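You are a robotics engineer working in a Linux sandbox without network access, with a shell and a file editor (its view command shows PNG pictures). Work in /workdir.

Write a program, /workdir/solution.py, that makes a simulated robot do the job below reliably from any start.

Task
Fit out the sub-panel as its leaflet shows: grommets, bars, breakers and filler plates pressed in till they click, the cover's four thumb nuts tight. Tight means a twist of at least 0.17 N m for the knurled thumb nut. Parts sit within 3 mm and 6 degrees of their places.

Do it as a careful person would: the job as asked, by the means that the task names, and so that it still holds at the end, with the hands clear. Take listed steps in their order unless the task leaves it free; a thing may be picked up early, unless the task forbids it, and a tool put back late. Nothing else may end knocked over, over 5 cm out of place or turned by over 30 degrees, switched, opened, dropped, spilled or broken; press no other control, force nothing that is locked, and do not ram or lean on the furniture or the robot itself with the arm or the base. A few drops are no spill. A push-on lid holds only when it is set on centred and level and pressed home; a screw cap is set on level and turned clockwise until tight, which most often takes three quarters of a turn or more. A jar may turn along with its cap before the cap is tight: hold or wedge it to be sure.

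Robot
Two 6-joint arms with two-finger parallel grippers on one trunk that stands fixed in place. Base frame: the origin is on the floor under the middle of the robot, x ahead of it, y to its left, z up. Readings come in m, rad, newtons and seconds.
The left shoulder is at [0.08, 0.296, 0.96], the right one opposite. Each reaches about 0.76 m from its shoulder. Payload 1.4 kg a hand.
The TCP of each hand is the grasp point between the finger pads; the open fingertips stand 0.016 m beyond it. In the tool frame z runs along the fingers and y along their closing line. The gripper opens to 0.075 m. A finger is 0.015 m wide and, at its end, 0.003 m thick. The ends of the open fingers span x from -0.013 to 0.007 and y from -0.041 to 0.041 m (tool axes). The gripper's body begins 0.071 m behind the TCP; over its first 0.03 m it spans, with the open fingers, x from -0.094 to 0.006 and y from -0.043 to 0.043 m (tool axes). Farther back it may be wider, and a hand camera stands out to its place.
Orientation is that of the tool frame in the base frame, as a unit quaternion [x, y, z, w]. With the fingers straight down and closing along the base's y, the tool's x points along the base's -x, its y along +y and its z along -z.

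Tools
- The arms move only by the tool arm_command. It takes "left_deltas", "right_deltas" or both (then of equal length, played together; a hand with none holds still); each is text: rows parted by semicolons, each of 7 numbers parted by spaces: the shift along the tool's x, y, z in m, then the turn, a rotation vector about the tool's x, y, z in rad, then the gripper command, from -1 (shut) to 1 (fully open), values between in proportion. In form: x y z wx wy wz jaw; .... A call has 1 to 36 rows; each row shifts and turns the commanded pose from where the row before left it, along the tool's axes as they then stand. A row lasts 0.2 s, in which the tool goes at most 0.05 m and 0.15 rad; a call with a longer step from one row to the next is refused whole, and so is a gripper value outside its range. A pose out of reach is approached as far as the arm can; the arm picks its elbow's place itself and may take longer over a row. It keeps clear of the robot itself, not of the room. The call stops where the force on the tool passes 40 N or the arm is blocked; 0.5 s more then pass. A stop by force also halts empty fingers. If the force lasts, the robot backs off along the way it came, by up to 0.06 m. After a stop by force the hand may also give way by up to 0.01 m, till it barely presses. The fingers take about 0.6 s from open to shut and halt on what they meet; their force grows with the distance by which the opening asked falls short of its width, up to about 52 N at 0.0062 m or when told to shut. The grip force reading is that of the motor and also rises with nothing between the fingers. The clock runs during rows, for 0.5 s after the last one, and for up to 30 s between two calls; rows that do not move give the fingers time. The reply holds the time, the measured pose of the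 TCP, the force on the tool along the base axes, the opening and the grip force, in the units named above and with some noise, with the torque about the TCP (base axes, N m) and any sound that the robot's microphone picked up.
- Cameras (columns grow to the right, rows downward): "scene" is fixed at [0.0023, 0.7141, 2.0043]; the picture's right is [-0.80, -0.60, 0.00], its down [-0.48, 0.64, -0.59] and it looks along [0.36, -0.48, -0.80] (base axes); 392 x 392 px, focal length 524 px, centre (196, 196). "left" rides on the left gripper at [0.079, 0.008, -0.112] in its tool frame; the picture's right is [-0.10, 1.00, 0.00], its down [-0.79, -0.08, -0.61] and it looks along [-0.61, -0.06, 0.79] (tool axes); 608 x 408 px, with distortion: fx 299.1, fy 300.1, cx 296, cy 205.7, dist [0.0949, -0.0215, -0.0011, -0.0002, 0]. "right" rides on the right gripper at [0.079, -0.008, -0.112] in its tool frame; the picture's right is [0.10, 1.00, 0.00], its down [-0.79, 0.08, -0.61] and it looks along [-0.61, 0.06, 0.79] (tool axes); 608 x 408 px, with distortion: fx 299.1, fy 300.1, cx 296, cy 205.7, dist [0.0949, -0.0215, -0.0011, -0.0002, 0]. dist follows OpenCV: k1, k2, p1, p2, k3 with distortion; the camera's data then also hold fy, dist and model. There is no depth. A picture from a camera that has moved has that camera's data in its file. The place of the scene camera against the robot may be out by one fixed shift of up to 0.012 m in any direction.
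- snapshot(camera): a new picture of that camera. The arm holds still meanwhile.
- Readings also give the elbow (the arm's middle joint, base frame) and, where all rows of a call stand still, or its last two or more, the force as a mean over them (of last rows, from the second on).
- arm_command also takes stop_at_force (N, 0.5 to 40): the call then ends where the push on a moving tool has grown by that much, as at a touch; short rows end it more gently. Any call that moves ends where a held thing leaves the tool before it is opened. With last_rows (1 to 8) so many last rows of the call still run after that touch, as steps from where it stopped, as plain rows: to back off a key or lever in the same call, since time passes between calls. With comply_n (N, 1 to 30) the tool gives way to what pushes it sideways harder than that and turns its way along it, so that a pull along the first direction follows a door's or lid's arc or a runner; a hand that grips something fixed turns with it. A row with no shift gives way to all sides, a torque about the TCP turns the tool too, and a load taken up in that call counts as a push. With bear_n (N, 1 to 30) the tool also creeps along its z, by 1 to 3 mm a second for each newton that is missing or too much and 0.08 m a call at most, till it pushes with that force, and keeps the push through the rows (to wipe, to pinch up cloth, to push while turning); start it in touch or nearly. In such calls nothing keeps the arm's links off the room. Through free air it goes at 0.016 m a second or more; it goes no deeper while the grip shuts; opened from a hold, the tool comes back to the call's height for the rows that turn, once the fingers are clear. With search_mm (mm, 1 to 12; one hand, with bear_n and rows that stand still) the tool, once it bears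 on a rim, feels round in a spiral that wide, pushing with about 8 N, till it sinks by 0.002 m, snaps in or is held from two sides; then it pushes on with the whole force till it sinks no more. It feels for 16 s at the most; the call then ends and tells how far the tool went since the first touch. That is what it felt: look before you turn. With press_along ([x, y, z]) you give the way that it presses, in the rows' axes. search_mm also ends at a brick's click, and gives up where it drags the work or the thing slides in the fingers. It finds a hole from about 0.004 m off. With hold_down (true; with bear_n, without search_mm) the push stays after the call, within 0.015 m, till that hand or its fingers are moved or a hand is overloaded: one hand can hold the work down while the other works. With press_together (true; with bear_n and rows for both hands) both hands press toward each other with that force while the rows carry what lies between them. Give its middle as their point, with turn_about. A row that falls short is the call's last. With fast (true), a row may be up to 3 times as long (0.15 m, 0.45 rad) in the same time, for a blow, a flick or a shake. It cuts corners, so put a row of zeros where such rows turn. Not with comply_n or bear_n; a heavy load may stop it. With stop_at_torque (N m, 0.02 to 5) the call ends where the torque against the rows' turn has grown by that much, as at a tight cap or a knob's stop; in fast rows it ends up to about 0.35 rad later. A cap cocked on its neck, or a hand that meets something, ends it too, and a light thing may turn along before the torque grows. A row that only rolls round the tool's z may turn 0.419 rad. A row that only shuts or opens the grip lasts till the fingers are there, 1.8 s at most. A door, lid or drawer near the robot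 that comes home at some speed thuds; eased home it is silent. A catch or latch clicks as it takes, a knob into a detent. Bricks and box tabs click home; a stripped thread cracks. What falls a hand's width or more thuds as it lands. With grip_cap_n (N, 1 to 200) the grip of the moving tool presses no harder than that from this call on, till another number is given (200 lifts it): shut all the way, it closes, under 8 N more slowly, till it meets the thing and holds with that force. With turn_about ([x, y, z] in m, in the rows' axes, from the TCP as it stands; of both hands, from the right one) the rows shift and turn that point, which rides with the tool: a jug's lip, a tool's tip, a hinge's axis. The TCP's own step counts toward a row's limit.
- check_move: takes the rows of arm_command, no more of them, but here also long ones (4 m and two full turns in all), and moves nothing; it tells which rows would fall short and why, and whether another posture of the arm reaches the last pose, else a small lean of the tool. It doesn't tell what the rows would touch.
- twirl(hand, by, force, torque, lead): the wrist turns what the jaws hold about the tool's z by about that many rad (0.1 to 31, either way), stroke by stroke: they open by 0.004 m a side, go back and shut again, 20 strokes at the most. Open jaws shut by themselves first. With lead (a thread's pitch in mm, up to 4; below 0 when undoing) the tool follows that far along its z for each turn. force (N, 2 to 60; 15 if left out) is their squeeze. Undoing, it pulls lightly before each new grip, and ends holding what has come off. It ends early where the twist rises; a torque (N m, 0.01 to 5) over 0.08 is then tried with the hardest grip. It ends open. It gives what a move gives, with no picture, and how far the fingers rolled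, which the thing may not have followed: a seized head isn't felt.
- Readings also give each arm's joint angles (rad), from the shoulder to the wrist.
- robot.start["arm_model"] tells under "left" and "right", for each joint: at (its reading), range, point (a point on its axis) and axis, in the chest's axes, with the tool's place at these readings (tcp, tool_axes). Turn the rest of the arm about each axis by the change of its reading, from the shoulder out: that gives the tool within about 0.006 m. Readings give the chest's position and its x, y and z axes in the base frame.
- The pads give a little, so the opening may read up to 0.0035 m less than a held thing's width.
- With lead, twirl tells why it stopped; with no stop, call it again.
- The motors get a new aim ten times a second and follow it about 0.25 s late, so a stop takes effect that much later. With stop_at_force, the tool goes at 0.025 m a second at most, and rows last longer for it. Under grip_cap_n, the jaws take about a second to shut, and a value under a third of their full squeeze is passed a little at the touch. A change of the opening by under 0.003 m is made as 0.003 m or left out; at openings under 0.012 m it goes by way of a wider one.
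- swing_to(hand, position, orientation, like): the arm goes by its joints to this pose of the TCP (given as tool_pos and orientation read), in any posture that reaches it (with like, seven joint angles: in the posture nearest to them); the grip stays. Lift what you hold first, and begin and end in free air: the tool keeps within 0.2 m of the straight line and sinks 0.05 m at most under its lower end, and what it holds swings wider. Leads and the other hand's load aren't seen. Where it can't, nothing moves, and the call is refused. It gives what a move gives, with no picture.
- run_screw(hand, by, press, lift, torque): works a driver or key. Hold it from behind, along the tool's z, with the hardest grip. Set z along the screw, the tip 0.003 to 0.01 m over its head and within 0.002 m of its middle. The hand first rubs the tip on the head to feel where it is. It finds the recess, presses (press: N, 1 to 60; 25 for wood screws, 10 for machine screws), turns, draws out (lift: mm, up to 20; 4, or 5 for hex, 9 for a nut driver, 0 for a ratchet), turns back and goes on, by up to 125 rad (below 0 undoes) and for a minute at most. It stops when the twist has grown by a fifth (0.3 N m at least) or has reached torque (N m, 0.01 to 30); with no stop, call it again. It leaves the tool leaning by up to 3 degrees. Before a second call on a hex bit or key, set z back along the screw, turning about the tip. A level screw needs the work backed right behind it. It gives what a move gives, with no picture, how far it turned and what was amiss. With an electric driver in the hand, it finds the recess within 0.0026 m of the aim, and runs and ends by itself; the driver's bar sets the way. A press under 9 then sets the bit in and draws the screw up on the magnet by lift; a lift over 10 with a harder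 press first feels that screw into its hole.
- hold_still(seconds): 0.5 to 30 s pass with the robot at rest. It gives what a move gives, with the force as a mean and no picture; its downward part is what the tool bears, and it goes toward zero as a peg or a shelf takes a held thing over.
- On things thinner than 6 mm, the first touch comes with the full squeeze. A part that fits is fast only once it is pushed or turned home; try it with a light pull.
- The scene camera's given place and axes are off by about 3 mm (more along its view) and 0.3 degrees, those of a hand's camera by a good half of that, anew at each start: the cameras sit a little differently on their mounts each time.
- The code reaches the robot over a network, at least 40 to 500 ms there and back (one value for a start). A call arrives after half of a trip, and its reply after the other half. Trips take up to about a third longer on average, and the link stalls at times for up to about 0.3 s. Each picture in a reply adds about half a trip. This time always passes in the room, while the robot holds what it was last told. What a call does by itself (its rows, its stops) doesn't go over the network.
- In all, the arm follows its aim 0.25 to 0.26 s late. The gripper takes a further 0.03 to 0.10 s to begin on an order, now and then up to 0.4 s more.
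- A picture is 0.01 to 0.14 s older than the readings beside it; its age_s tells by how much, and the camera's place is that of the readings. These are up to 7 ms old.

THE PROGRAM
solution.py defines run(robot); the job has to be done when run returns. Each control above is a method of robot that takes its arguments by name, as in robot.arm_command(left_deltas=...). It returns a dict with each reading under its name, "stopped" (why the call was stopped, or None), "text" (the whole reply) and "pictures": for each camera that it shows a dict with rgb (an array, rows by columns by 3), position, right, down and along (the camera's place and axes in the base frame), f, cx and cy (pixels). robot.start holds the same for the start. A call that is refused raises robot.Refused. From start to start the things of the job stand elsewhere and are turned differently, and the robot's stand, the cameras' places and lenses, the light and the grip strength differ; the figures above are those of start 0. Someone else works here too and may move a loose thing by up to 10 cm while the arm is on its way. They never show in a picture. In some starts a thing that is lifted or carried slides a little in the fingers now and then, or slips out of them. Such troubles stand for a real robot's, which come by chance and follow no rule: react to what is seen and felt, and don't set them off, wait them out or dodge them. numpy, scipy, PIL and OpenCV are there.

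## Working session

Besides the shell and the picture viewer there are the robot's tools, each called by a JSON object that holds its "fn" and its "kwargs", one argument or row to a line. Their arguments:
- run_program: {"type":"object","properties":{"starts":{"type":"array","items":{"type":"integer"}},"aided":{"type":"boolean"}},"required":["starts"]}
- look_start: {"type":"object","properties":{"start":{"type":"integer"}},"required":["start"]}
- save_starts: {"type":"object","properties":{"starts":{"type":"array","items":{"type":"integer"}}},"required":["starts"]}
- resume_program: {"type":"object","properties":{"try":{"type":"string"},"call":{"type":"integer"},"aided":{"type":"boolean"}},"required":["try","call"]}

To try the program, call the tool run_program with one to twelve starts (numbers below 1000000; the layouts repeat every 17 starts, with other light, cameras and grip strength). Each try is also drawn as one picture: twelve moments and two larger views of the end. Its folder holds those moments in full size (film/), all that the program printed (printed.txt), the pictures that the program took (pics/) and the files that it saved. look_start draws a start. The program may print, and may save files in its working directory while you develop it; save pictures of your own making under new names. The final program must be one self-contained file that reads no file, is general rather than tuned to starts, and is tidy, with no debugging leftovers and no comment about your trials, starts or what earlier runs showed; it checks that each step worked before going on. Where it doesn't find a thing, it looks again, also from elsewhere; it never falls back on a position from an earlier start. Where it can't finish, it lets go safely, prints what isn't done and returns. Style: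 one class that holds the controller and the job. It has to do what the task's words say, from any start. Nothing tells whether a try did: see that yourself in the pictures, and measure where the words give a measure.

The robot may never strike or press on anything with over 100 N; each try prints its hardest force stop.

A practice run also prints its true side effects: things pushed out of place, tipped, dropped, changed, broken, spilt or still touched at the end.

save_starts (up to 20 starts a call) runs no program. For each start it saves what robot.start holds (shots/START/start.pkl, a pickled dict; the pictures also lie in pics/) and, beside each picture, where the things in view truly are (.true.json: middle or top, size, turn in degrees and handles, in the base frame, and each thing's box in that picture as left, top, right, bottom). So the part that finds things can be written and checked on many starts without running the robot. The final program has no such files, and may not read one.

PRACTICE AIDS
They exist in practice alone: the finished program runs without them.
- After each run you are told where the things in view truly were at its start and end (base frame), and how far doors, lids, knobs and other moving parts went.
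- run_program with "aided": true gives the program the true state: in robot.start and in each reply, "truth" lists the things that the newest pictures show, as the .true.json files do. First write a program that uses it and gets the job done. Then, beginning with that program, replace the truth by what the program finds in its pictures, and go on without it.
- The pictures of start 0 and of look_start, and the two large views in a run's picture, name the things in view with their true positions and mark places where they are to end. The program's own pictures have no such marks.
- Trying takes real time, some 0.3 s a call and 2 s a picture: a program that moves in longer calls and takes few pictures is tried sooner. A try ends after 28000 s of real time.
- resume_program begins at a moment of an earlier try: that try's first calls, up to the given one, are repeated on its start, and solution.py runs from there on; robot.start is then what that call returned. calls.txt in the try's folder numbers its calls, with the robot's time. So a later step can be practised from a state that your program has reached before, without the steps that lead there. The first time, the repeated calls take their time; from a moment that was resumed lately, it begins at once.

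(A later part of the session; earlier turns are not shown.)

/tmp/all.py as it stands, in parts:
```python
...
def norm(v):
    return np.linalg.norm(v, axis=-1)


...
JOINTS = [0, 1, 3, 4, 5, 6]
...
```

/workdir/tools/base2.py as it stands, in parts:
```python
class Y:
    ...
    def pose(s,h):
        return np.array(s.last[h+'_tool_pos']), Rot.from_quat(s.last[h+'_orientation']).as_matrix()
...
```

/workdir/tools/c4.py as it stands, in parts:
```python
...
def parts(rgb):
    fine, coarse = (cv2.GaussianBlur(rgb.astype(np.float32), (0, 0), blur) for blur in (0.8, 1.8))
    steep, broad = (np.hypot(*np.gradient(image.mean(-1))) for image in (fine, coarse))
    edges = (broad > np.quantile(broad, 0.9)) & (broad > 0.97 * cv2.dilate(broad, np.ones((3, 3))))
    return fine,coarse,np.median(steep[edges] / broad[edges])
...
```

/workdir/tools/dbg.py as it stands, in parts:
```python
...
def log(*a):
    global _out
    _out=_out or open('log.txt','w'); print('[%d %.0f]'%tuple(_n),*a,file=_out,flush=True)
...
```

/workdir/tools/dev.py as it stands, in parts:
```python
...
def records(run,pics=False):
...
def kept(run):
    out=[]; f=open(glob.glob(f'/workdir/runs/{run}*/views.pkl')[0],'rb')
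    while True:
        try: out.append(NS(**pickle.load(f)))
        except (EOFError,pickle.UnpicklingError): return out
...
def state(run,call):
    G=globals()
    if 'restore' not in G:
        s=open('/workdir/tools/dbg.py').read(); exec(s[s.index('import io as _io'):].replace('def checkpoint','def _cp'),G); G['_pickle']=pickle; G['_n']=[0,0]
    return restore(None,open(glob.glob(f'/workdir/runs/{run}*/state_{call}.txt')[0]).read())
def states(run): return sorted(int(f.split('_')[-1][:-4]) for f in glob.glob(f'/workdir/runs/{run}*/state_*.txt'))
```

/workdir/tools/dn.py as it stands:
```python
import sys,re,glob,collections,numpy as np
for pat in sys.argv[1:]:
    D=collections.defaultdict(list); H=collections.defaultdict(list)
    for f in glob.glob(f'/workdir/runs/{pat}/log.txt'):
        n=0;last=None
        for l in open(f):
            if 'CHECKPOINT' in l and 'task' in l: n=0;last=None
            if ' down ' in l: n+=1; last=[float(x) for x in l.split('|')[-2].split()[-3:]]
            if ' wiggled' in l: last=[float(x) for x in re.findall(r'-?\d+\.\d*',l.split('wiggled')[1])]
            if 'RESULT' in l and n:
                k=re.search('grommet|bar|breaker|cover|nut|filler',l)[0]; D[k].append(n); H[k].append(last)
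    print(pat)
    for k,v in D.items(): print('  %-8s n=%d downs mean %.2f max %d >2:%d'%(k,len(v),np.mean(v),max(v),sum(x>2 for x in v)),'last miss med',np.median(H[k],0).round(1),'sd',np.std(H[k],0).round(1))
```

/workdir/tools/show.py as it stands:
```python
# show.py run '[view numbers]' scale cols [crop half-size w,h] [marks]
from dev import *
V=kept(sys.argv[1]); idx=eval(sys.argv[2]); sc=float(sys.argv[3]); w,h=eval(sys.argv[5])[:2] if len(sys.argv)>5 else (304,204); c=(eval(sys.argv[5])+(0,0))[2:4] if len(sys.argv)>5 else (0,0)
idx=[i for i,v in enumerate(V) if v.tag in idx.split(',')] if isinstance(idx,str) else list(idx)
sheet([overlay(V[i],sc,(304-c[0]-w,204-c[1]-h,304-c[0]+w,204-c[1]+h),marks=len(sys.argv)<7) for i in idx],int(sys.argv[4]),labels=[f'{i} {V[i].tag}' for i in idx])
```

View /tmp/m.png

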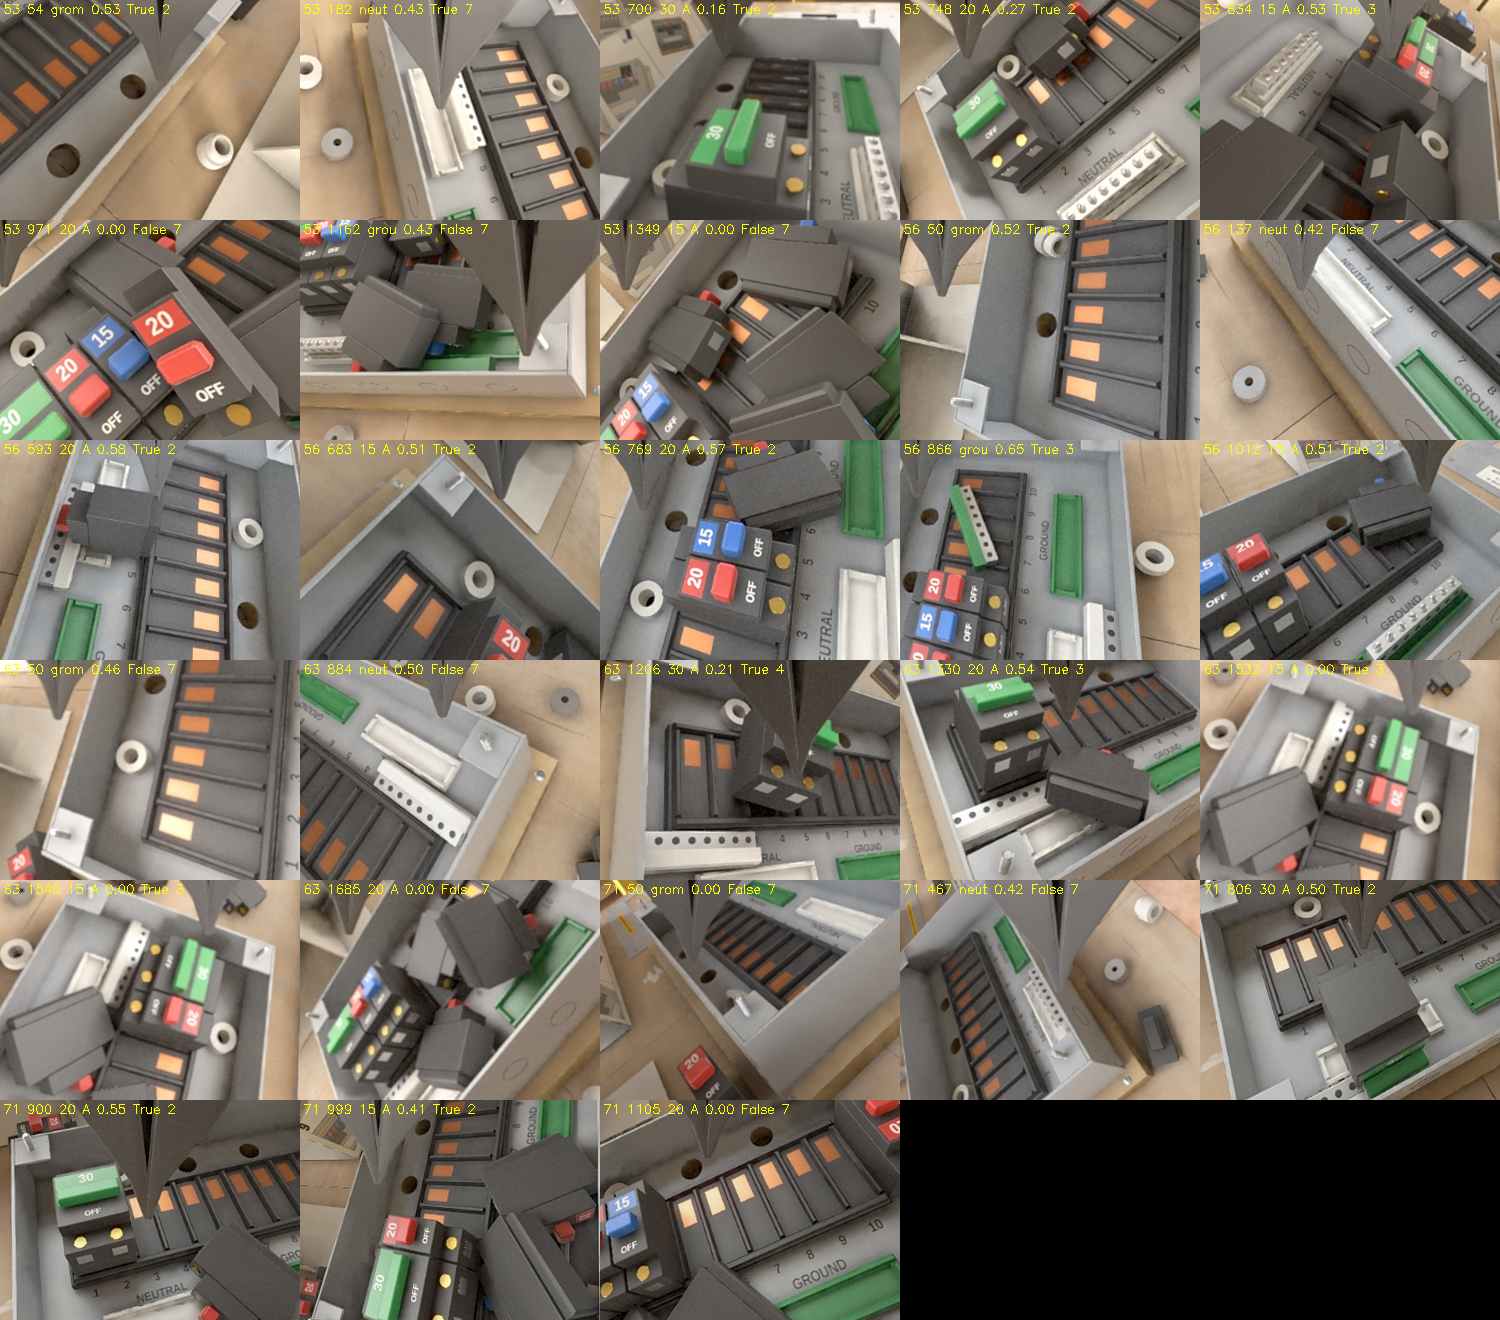

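```bash
cd /workdir; for x in "043_start68 2,5,14" "043_start61 10,15,16" "043_start62 16,17"; do echo "== $x"; tools/sg $x | cut -c1-330; done
```

```text
== 043_start68 2,5,14
130 PUSH grommet left v0.14 (.71 .032) (.001 .038) stick | pushed (.6 -.7) | pushed [-0.7 -2.5 0.6] | pushed [-0.4 -2.9 -0.4] | pushed [0.7 -3.1 2.] | FORGET grommet (.712 .065) v28 | SEARCH 3 | hunted grommet (.712 .059) (.01 -.04) 0.62 41
171 ASIDE 30 A left v1.01 extra 0 (.528 .29)
    ... 3 more alike
246 ASIDE filler plate right v0.87 extra 0 (.39 .087)
265 SETBACK hole 3 no grommet within reach | SEARCH 8
286 ASIDE 20 A left v0.94 extra 0 (.54 .249)
    ... 1 more alike
318 PUSH grommet left v0.05 (.712 .059) (.002 .117) stick | pushed [-1.2 -6.2 8.6] | pushed [-3.7 -11.9 7.] | FORGET grommet (.713 .076) v64 | SEARCH 3 | hunted grommet (.71 .069) [0. 0.01 1.] 0.79 65
363 PUSH grommet left v0.57 (.71 .069) (.022 .051) stick | pushed [-1.2 -0.6 -2.5] | pushed [-0.9 -1.3 -2.8] | pushed [-0.7 -1.3 -1.5] | pushed [-0.5 -1.9 -0.5] | pushed [0.1 -2.1 0.4] | FORGET grommet (.73 .116) v71 | SEARCH 3 | hunted grommet (.735 .112) [-0. -0.01 1.] 0.64 44
402 pick grommet left d1 v0.16 >stand ease 0.56 (.735 .112)
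402 ASIDE 20 A left v0.89 extra 0 (.61 .143)
419 pick grommet left d1 v0.14 >stand ease 0.64 (.732 .112)
434 stand left d1 v0.25
441 pick grommet right d0 v0.69 >seat ease 0.92 (.341 -.313) | seat right d0 v0.88 | dn -0.1 -0.7 1.5 | click25
469 pick neutral bar left d1 v0.44 >hand over ease 0.88 (.461 .19)
559 pick 30 A right d0 v0.55 >seat ease 0.87 (.359 .249)
562 pick 30 A left d0 v0.51 >seat ease 0.80 (.359 .25)
565 pick 30 A right d0 v0.55 >seat ease 0.87 (.359 .245)
568 pick 30 A left d0 v0.52 >seat ease 0.80 (.358 .25)
571 pick 30 A right d0 v0.55 >seat ease 0.87 (.359 .246)
574 pick 30 A left d0 v0.52 >seat ease 0.80 (.358 .25)
577 pick 30 A right d0 v0.55 >seat ease 0.87 (.359 .246)
580 pick 30 A left d0 v0.52 >seat ease 0.80 (.357 .25)
583 pick 30 A right d0 v0.55 >seat ease 0.87 (.358 .245)
586 pick 30 A left d0 v0.52 >seat ease 0.81 (.358 .25)
589 pick 30 A right d0 v0.55 >seat ease 0.87 (.359 .246)
592 pick 30 A left d0 v0.52 >seat ease 0.80 (.358 .25)
595 pick 30 A right d0 v0.55 >seat ease 0.87 (.359 .246)
598 pick 30 A left d0 v0.52 >seat ease 0.80 (.358 .25)
601 pick 30 A right d0 v0.55 >seat ease 0.87 (.358 .245)
604 pick 30 A left d0 v0.52 >seat ease 0.81 (.358 .25)
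607 SETBACK slots 1 and 2 the part was not brought to its seat
607 pick 30 A right d0 v0.39 >seat ease 0.87 (.359 .245)
610 pick 30 A left d0 v0.46 >seat ease 0.81 (.358 .25)
613 pick 30 A right d0 v0.39 >seat ease 0.87 (.359 .245)
616 pick 30 A left d0 v0.45 >seat ease 0.81 (.358 .25)
619 pick 30 A right d0 v0.45 >seat ease 0.87 (.359 .245)
622 pick 30 A left d0 v0.48 >seat ease 0.81 (.358 .25)
625 pick 30 A right d0 v0.51 >seat ease 0.87 (.359 .245)
628 pick 30 A left d0 v0.45 >seat ease 0.80 (.358 .25)
631 pick 30 A right d0 v0.46 >seat ease 0.87 (.359 .245)
634 pick 30 A left d0 v0.51 >seat ease 0.81 (.358 .25)
637 pick 30 A right d0 v0.40 >seat ease 0.87 (.359 .245)
640 pick 30 A left d0 v0.49 >seat ease 0.81 (.358 .25)
643 pick 30 A right d0 v0.43 >seat ease 0.87 (.359 .245)
646 pick 30 A left d0 v0.44 >seat ease 0.80 (.358 .25)
649 pick 30 A right d0 v0.48 >seat ease 0.87 (.359 .245)
652 pick 30 A left d0 v0.40 >seat ease 0.80 (.358 .25)
655 SETBACK slots 1 and 2 the part was not brought to its seat
655 pick 30 A right d0 v0.55 >seat ease 0.87 (.359 .245)
658 pick 30 A left d0 v0.42 >seat ease 0.81 (.358 .25)
661 pick 30 A right d0 v0.33 >seat ease 0.57 (.359 .245)
664 pick 30 A left d0 v0.36 >seat ease 0.79 (.358 .25)
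667 pick 30 A right d0 v0.38 >seat ease 0.87 (.359 .245)
670 pick 30 A left d0 v0.38 >seat ease 0.81 (.358 .25)
673 pick 30 A right d0 v0.38 >seat ease 0.87 (.359 .246)
676 pick 30 A left d0 v0.34 >seat ease 0.64 (.358 .25)
679 pick 30 A right d0 v0.45 >seat ease 0.87 (.358 .245)
682 pick 30 A left d0 v0.51 >seat ease 0.81 (.358 .25)
685 pick 30 A right d0 v0.31 >seat ease 0.55 (.359 .245)
688 pick 30 A left d0 v0.33 >seat ease 0.80 (.358 .25)
691 pick 30 A right d0 v0.30 >seat ease 0.87 (.358 .245)
694 pick 30 A left d0 v0.35 >seat ease 0.63 (.358 .25)
697 pick 30 A right d0 v0.53 >seat ease 0.87 (.359 .245)
700 pick 30 A left d1 v0.32 >seat ease 0.63 (.358 .25)
703 SETBACK slots 1 and 2 the part was not brought to its seat
703 pick 30 A right d0 v0.45 >seat ease 0.87 (.359 .245)
706 pick 30 A left d0 v0.36 >seat ease 0.63 (.358 .25)
709 pick 30 A right d0 v0.31 >seat ease 0.87 (.359 .245)
712 pick 30 A left d0 v0.42 >seat ease 0.81 (.358 .25)
715 pick 30 A right d0 v0.48 >seat ease 0.87 (.359 .245)
718 pick 30 A left d1 v0.41 >seat ease 0.80 (.358 .25)
721 pick 30 A right d0 v0.50 >seat ease 0.87 (.359 .245)
724 pick 30 A left d0 v0.47 >seat ease 0.80 (.358 .25)
727 pick 30 A right d0 v0.51 >seat ease 0.87 (.358 .245)
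730 pick 30 A left d0 v0.43 >seat ease 0.80 (.358 .25)
733 pick 30 A right d0 v0.39 >seat ease 0.87 (.358 .245)
736 pick 30 A left d1 v0.42 >seat ease 0.80 (.358 .25)
739 pick 30 A right d0 v0.43 >seat ease 0.87 (.359 .245)
742 pick 30 A left d0 v0.35 >seat ease 0.63 (.358 .25)
745 pick 30 A right d0 v0.48 >seat ease 0.87 (.358 .244)
748 pick 30 A left d0 v0.35 >seat ease 0.80 (.358 .25)
751 SETBACK slots 1 and 2 the part was not brought to its seat
751 pick 30 A right d0 v0.39 >seat ease 0.87 (.358 .245)
754 pick 30 A left d0 v0.51 >seat ease 0.80 (.358 .25)
757 pick 30 A left d1 v0.27 >stand ease 0.99 (.359 .245)
764 stand left d1 v0.26
773 pick 30 A left d0 v0.46 >seat ease 0.90 (.502 .189) | seat left d0 v0.90 | ends [62, 8] | ends [66, 30] | dn 1.6 1.7 1.3 | click20
819 pick 20 A left d1 v0.14 >stand ease 1.00 (.34 .108)
wound 6.2 True
1350 pick nut right d0 v0.86 >seat ease 0.92 (.403 .027) | seat right d0 v0.92 | dn -0.9 -0.7 7.2
1382 SETBACK stud 2 row 1 (row 1: the arm can't take that pose from this posture; short by 0.0 m and 0.052 rad)
1383 pick nut right d0 v0.78 >seat ease 0.90 (.643 -.234)
1396 SETBACK stud 2 stopped in row 6 (right hand): the held thing left the tool; the commanded pose is now the measured one | FORGET nut (.641 -.231) v217 | SEARCH 3 | hunted nut (.607 -.208) [-0. 0.02 -1.] 0.65 32
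1405 pick nut right d0 v0.85 >seat ease 0.92 (.416 -.181) | seat right d0 v0.92 | dn 0.2 1.5 5.6 | arc right 99 lean 42 | wound 6.3 True
1635 pick nut right d0 v0.88 >seat ease 0.88 (.419 -.021)
== 043_start61 10,15,16
530 pick 15 A left d1 v0.16 >hand over ease 0.98 (.434 .485)
539 SETBACK slot 7 stopped in row 5 (left hand): the held thing left the tool; the commanded pose is now the measured one | FORGET 15 A (.429 .48) v69 | SEARCH 3 | hunted 15 A (.431 .485) [1. 0.03 -0.02] 0.51 67
547 pick 15 A left d1 v0.19 >hand over ease 0.92 (.476 .19)
560 hand over left d1 v0.27 | seat right d0 v0.78 | ends [47, 13] | ends [51, 16] | dn 0.4 1.0 2.2 | click25
608 pick 15 A left d1 v0.15 >stand ease 0.85 (.431 .485)
wound 6.5 True
1058 pick nut right d0 v1.01 >seat ease 1.00 (.317 .071) | seat right d0 v1.00
1069 SETBACK stud 3 stopped in row 10 (right hand): the held thing left the tool; the commanded pose is now the measured one | FORGET nut (.328 -.031) v109 | SEARCH 3 | hunted nut (.333 -.002) (-0.65 -.33) 0.42 3
1077 pick nut right d0 v0.99 >seat ease 1.00 (.29 -.011) | seat right d0 v1.00 | dn -0.1 -1.6 16.6 | dn -1.4 0.8 6.1 | arc right 240 lean 0 | wound 6.1 True
1210 SETBACK stud 4 no nut within reach
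wound 6.1 True
1210 SETBACK stud 4 no nut within reach | SEARCH 8 | hunted nut (.327 -.003) (-0.6 .44) 0.00 -0
    ... 1 more alike
1262 pick nut left d0 v0.33 >seat ease 0.49 (.332 -.004) | seat left d0 v0.78 | dn 1.4 0.8 19.0 | dn 0.5 0.5 19.0 | dn 0.7 -1.7 8.1 | arc left 132 lean 30 | wound 6.2 True
1466 pick filler plate left d1 v0.24 >stand ease 0.99 (.533 .484)
== 043_start62 16,17
wound 6.1 True
1247 pick nut right d0 v0.47 >seat ease 0.66 (.36 -.178) | seat right d0 v0.77 | dn 0.7 -0.6 17.7 | dn -2.3 0.9 17.4 | dn -3.4 3.3 18.1 | dn -3.4 0.8 17.8 | dn -0.8 2.5 17.6 | dn -2.1 0.2 17.4 | dn -2.4 3.2 17.7 | dn 2.5 -3.7 7.4
1364 SETBACK stud 4 row 1 (row 1: the arm can't take that pose from this posture; short by 0.0 m and 0.052 rad)
1366 pick nut left d0 v0.96 >seat ease 0.98 (.552 .16) | seat left d0 v0.98 | dn -0.5 -1.3 7.5 | arc left 144 lean 24 | wound 6.5 True
1510 pick filler plate right d0 v0.53 >seat ease 0.88 (.293 .25)
wound 6.5 True
1510 pick filler plate right d0 v0.53 >seat ease 0.88 (.293 .25) | closed 0.0/11.0 | FORGET filler plate (.292 .249) v127
1528 SETBACK slot 9 the fingers missed the part | SEARCH 3 | hunted filler plate (.266 .168) (.05 .01) 0.57 112
1535 pick filler plate right d0 v0.31 >seat ease 0.95 (.266 .168) | seat right d0 v0.84 | dn 1.5 0.2 1.7 | click14
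1587 pick filler plate left d1 v0.40 >stand ease 1.00 (.274 .493)
```

```bash
cd /workdir; p(){ awk -F'[][ ]' -v a=$2 -v b=$3 '$2>=a && $2<=b' runs/$1/log.txt | grep -v -E "travel|settle|identify" | sed 's/  */ /g' | cut -c1-130; echo; }; p 043_start62 1255 1285 | head -24;  p 043_start62 1345 1366; p 043_start68 559 565; tools/r <<'EOF'
for run,c in(('043_start62',1364),('043_start68',1382)):
    R=records(run); J=state(run,max(s for s in states(run) if s<c)); h=J.hands[1]
    print(h.arm.limits.T.round(2))
    for n,k,r in R[c-2:c+2]:
        if 'right_joint angles' in r: print(n,((np.array(r['right_joint angles'])[JOINTS]-h.arm.zero)*h.arm.sign).round(3),len(k.get('right_deltas','').split(';')),[v[:200] for a,v in r.items() if 'reach' in a])
EOF
```

```text
[1257 2610] closed 22.3 of 24.0 51.7
[1259 2612] view 112 held
[1259 2612] held 0.40 32 [ 0.3 0. 0.2 -0. 0.6 0. ]
[1259 2612] held 0.43 32 [ 0.1 0. 0.5 0. 1.6 -0. ]
[1259 2612] held 0.45 31 [ 0.2 0. 0.5 0.1 19. -0.2]
[1259 2612] seat right depth 0 value 0.77
[1259 2612] CHECKPOINT 1259 brought
[1261 2620] view 113 hover
[1261 2620] held 0.56 30 [-0.1 0. -0. -0. 3.1 0.1]
[1261 2620] local 0.59 23 [ 0.1 -0.7 0.3 0.1 0. 0. ]
[1271 2633] view 114 hover
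[1271 2633] held 0.55 30 [-0. 0. -0. -0.1 -0.2 0.1]
[1271 2633] local 0.58 23 [ 0.1 0.1 0.2 -0. 0. 0. ]
[1277 2644] down 5 -0.3 2.0 18.5 | 0.7 -0.6 17.7 |
[1279 2646] view 115 hover
[1279 2646] held 0.57 30 [-0. 0. -0. -0.1 -0.7 0.1]
[1279 2646] local 0.54 21 [-0. 0.8 0.1 -0.1 -0. 0. ]
[1284 2655] down 5 -2.0 1.5 17.3 | -2.3 0.9 17.4 |

[1346 2744] down 5 -1.8 3.8 17.6 | -2.4 3.2 17.7 |
[1348 2747] view 121 hover
[1348 2747] held 0.63 36 [ 0. 0. 0. -0. -0.9 0.1]
[1348 2747] local 0.52 19 [-0. 0.8 0.1 -0.1 -0. 0. ]
[1363 2769] down 10 3.2 -3.7 6.7 | 2.5 -3.7 7.4 |
[1364 2771] reply: ['right hand out of reach, approached as far as the arm can']
[1364 2771] SETBACK stud 4 row 1 (row 1: the arm can't take that pose from this posture; short by 0.0 m and 0.052 rad)
[1365 2772] regain [ 1. 2. -11. 5. 1. 2.] None
[1366 2773] regain [ -0. -9. -18. 11. -1. 0.] None
[1366 2773] pick thumb nut left depth 0 value 0.96 then seat ease 0.98 [0.552 0.16 0.84 ]

[559 1306] RESULT 4 ground bar the green seat True tries 1 cpu 4
[559 1306] CHECKPOINT 559 task 5
[559 1306] pick 30 A breaker right depth 0 value 0.55 then seat ease 0.87 [0.359 0.249 0.776]
[562 1316] view 95 inspect
[562 1316] recheck 20 A breaker 0.60 258/858 [ 0.2 1.6 -0.5] [ -0. 1. -14.]
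[562 1316] recheck 30 A breaker 0.67 313/1368 [-0.5 1.4 0.1] [ 0. 0. -8.]
[562 1316] pick 30 A breaker left depth 0 value 0.51 then seat ease 0.80 [0.359 0.25 0.776]
[565 1328] panel 0.58 414 [-1.1 0.5 1.2 -0.4 -5. 0.1] [-0.9 -0.1 0.8 -1.1 -4.6 -0.8]
[565 1328] view 96 inspect
[565 1328] recheck 30 A breaker 0.38 275/1368 [-0.3 -4.8 0.9] [ 0. -0. 7.]
[565 1328] recheck 20 A breaker 0.61 252/858 [ 1.1 2.4 -0.4] [-0. -0. 12.]
[565 1328] pick 30 A breaker right depth 0 value 0.55 then seat ease 0.87 [0.359 0.245 0.777]

[[-2.58 -1.54  0.03 -1.54 -1.54 -2.06]
 [ 3.02  2.06  3.05  1.54  1.54  2.06]]
arm_command [0.813 1.087 0.899 0.188 0.216 0.176] 4 []
arm_command [0.815 1.077 0.929 0.161 0.214 0.178] 3 []
arm_command [0.815 1.075 0.927 0.161 0.216 0.178] 1 ["row 1 (row 1: the arm can't take that pose from this posture; short by 0.0 m and 0.052 rad)"]
swing_to [0.815 1.075 0.927 0.161 0.216 0.178] 1 []
[[-2.58 -1.54  0.03 -1.54 -1.54 -2.06]
 [ 3.02  2.06  3.05  1.54  1.54  2.06]]
arm_command [0.183 0.956 0.963 0.588 0.302 0.469] 4 []
arm_command [0.185 0.956 0.97  0.581 0.303 0.471] 3 []
arm_command [0.185 0.953 0.97  0.581 0.303 0.469] 1 ["row 1 (row 1: the arm can't take that pose from this posture; short by 0.0 m and 0.052 rad)"]
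swing_to [0.183 0.948 0.948 0.607 0.303 0.469] 1 []
```

```bash
cd /workdir/tools; python3 show.py 043_start62 '[114,121]' 1.2 2; python3 dn.py '043*' 2>&1 | tail -12 | cut -c1-200
```

```text
043*
  grommet  n=16 downs mean 5.62 max 53 >2:2 last miss med [-0.4 -0.6  0.6] sd [4.3 1.8 6. ]
  breaker  n=42 downs mean 1.83 max 30 >2:2 last miss med [0.3 0.5 0.6] sd [1.  1.4 4.6]
  bar      n=10 downs mean 1.00 max 1 >2:0 last miss med [-0.  -0.2  1.7] sd [0.7 0.7 1. ]
  cover    n=4 downs mean 1.25 max 2 >2:0 last miss med [-0.9  0.8  1.8] sd [1.2 1.1 0.6]
  nut      n=16 downs mean 2.50 max 9 >2:4 last miss med [-0.2 -0.2  6.6] sd [0.6 0.9 0.8]
  filler   n=8 downs mean 1.00 max 1 >2:0 last miss med [-0.4  0.5  2. ] sd [0.8 0.9 0.9]
```

View /tmp/m.png

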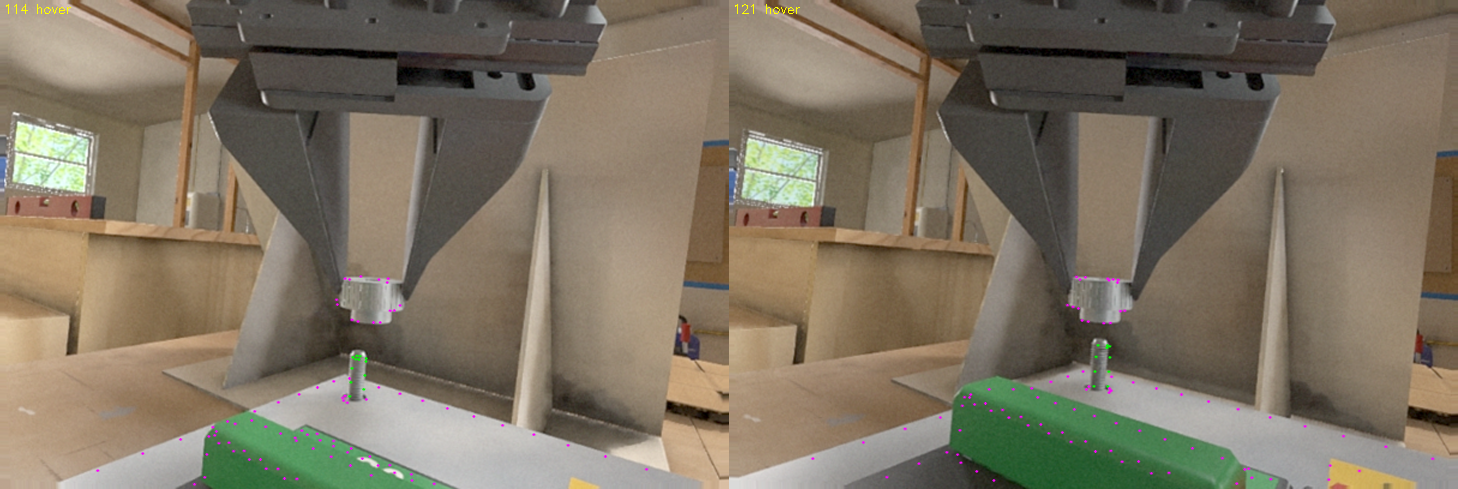

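```bash
cd /workdir; tools/r <<'EOF'
import re
rows=[]
for run in sorted(glob.glob('/workdir/runs/04[123]_*')):
    run=run.split('/')[-1]; V=None
    L=[(int(m[1]),m[2].strip()) for l in open(f'/workdir/runs/{run}/log.txt') if (m:=re.match(r'\[(\d+) \d+\] (.*)',l))]
    view=None;n_=0;loc=0
    for n,s in L:
        if s.startswith('view') and 'hover' in s: view=int(s.split()[1]); loc=0
        if s.startswith('local'): loc=int(s.split()[2])*(float(s.split()[1])>.45)
        if s.startswith('seat '): n_=0
        if s.startswith('down'):
            n_+=1; m=np.array(s.split('|')[-2].split()[-3:],float)
            if 4.5<m[2]<10.5:
                V=V or [NS(pose=v.pose,panel=v.panel,hands=v.hands,parts=v.parts,hand=v.hand) for v in kept(run)]; v=V[view]; h=next(h for h in v.hands if h[0]==v.hand)
                if not h[3] or v.parts[h[3][0]][0]!='thumb nut': continue
                ray=v.panel[:3,:3].T@(v.parts[h[3][0]][1][:3,3]-v.pose[:3,3]); el=np.degrees(np.arctan2(-ray[2],norm(ray[:2]))); a=ray[:2]/norm(ray[:2])
                rows.append((int(run[:3]),el,m[:2]@a,m[:2]@(-a[1],a[0]),m[2],n_,loc))
R=np.array(rows)
for lo,hi in((-20,15),(15,30),(30,45),(45,90)):
    r=R[(R[:,1]>lo)&(R[:,1]<=hi)]; print(lo,hi,len(r),'along',r[:,2].mean().round(1),r[:,2].std().round(1),'across',r[:,3].mean().round(1),r[:,3].std().round(1),'z',r[:,4].mean().round(1),r[:,4].std().round(1),'tries',r[:,5].mean().round(1),'local ok',(r[:,6]>80).mean().round(2))
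print(R[R[:,5]>2].round(1))
EOF
```

```text
-20 15 2 along -2.1 2.4 across -0.3 0.2 z 7.2 0.2 tries 4.5 local ok 0.0
15 30 14 along -1.0 1.0 across -0.4 0.9 z 6.7 0.7 tries 1.4 local ok 0.0
30 45 11 along -0.7 1.4 across 0.1 0.5 z 7.2 0.8 tries 1.4 local ok 0.0
45 90 35 along -0.1 0.6 across -0.2 0.9 z 6.6 1.0 tries 2.1 local ok 0.69
[[ 41.   59.9  -0.1   0.8   6.1   3.  148. ]
 [ 42.   60.4   0.5   0.1   6.3   5.  241. ]
 [ 42.   31.2  -3.    0.1   8.7   5.    0. ]
 [ 42.   26.8  -0.7  -2.    7.4   3.   38. ]
 [ 42.   84.    0.2  -2.6   4.7   5.  115. ]
 [ 42.   58.3   1.5  -0.3   6.8   3.  105. ]
 [ 42.   56.9  -0.3   0.8   9.8   9.   68. ]
 [ 42.   49.7  -0.8  -1.    7.4   3.    0. ]
 [ 43.   60.4  -0.8  -0.    5.7   5.  103. ]
 [ 43.   64.5   0.4  -1.8   8.1   3.   76. ]
 [ 43.   59.2   0.3   0.6   6.9   7.  128. ]
 [ 43.    7.6  -4.5  -0.1   7.4   8.   19. ]]
```

```bash
cd /workdir; awk -F'[][ ]' '$2>=559 && $2<=575' runs/043_start68/log.txt | grep -E "identify|view|recheck 30" | sed 's/  */ /g' | cut -c1-100; cd tools; python3 show.py 043_start68 '[95,96]' 1.2 2
```

```text
[562 1316] view 95 inspect
[562 1316] recheck 30 A breaker 0.67 313/1368 [-0.5 1.4 0.1] [ 0. 0. -8.]
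[562 1316] identify 30 A breaker [ 0. 167.]
[565 1328] view 96 inspect
[565 1328] recheck 30 A breaker 0.38 275/1368 [-0.3 -4.8 0.9] [ 0. -0. 7.]
[565 1328] identify 30 A breaker [ 0. 1260.]
[568 1340] view 97 inspect
[568 1340] recheck 30 A breaker 0.66 316/1368 [-0.9 5.1 -0.6] [ 0. -0. -3.]
[568 1340] identify 30 A breaker [ 0. 234.]
[571 1353] view 98 inspect
[571 1353] recheck 30 A breaker 0.37 268/1368 [ 1. -4.6 0.9] [0. 0. 6.]
[571 1353] identify 30 A breaker [ 0. 1151.]
[574 1366] view 99 inspect
[574 1366] recheck 30 A breaker 0.64 319/1368 [-1. 4.5 -0.8] [ 0. -0. -7.]
[574 1366] identify 30 A breaker [ 0. 199.]
```

View /tmp/m.png

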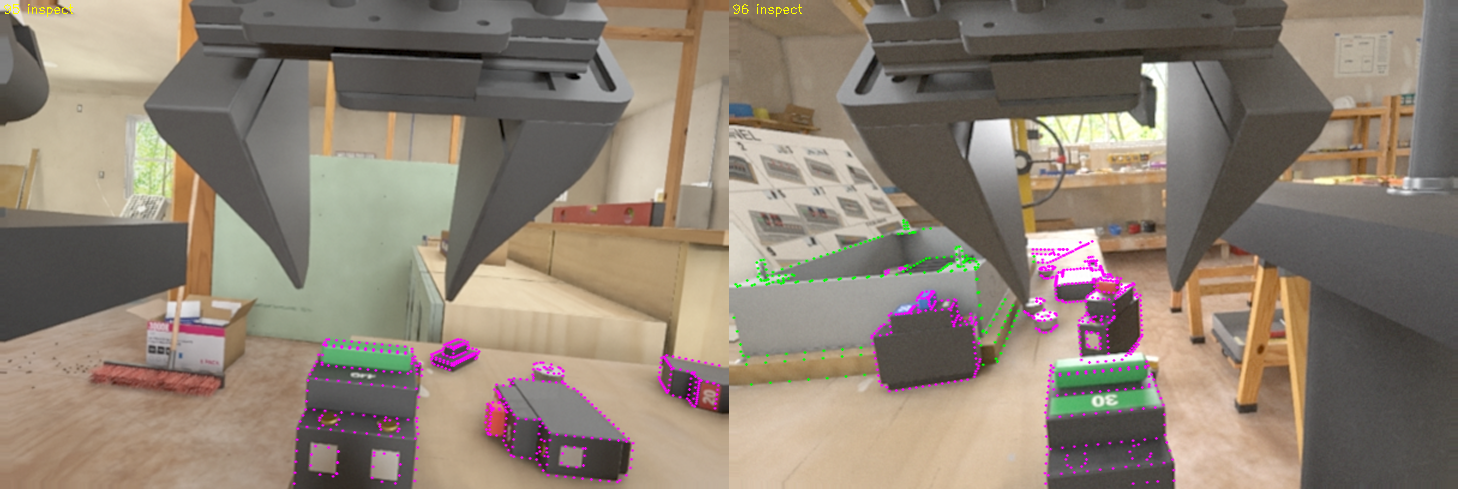

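```bash
cd /workdir; wc -l src/*; cat tools/build.py; cat tools/ed.py
```

```text
   176 src/a_geom.py
   377 src/b_vision.py
    88 src/c_models.py
   175 src/d_parts.py
   163 src/e_job.py
   265 src/f_motion.py
   249 src/g_find.py
   141 src/h_plan.py
   313 src/i_act.py
   168 src/i_free.py
   212 src/j_seat.py
    85 src/k_run.py
  2412 total
import glob,sys,re
src=''.join(open(f).read() for f in sorted(glob.glob('/workdir/src/[a-y]_*.py')))
def final():
    return ''.join(l for l in src.splitlines(True) if not l.rstrip().endswith('#dbg'))
if __name__=='__main__':
    if sys.argv[1:]==['final']: out=final()
    else: out=src+'\n'+open('/workdir/tools/dbg.py').read()+'\n'+(open(sys.argv[1]).read() if len(sys.argv)>1 else '')
    compile(out,'s','exec'); open('/workdir/solution.py','w').write(out)
import glob
def path(k): return sorted(glob.glob(f'/workdir/src/{k}*.py'))[0]
def sub(k,a,b,n=1):
    f=path(k); s=open(f).read(); assert a in s,(f,a); open(f,'w').write(s.replace(a,b,n))
def cut(k,a,b,new):
    f=path(k); s=open(f).read(); i=s.index(a); j=s.index(b,i+1) if b else len(s); open(f,'w').write(s[:i]+new+s[j:])
```

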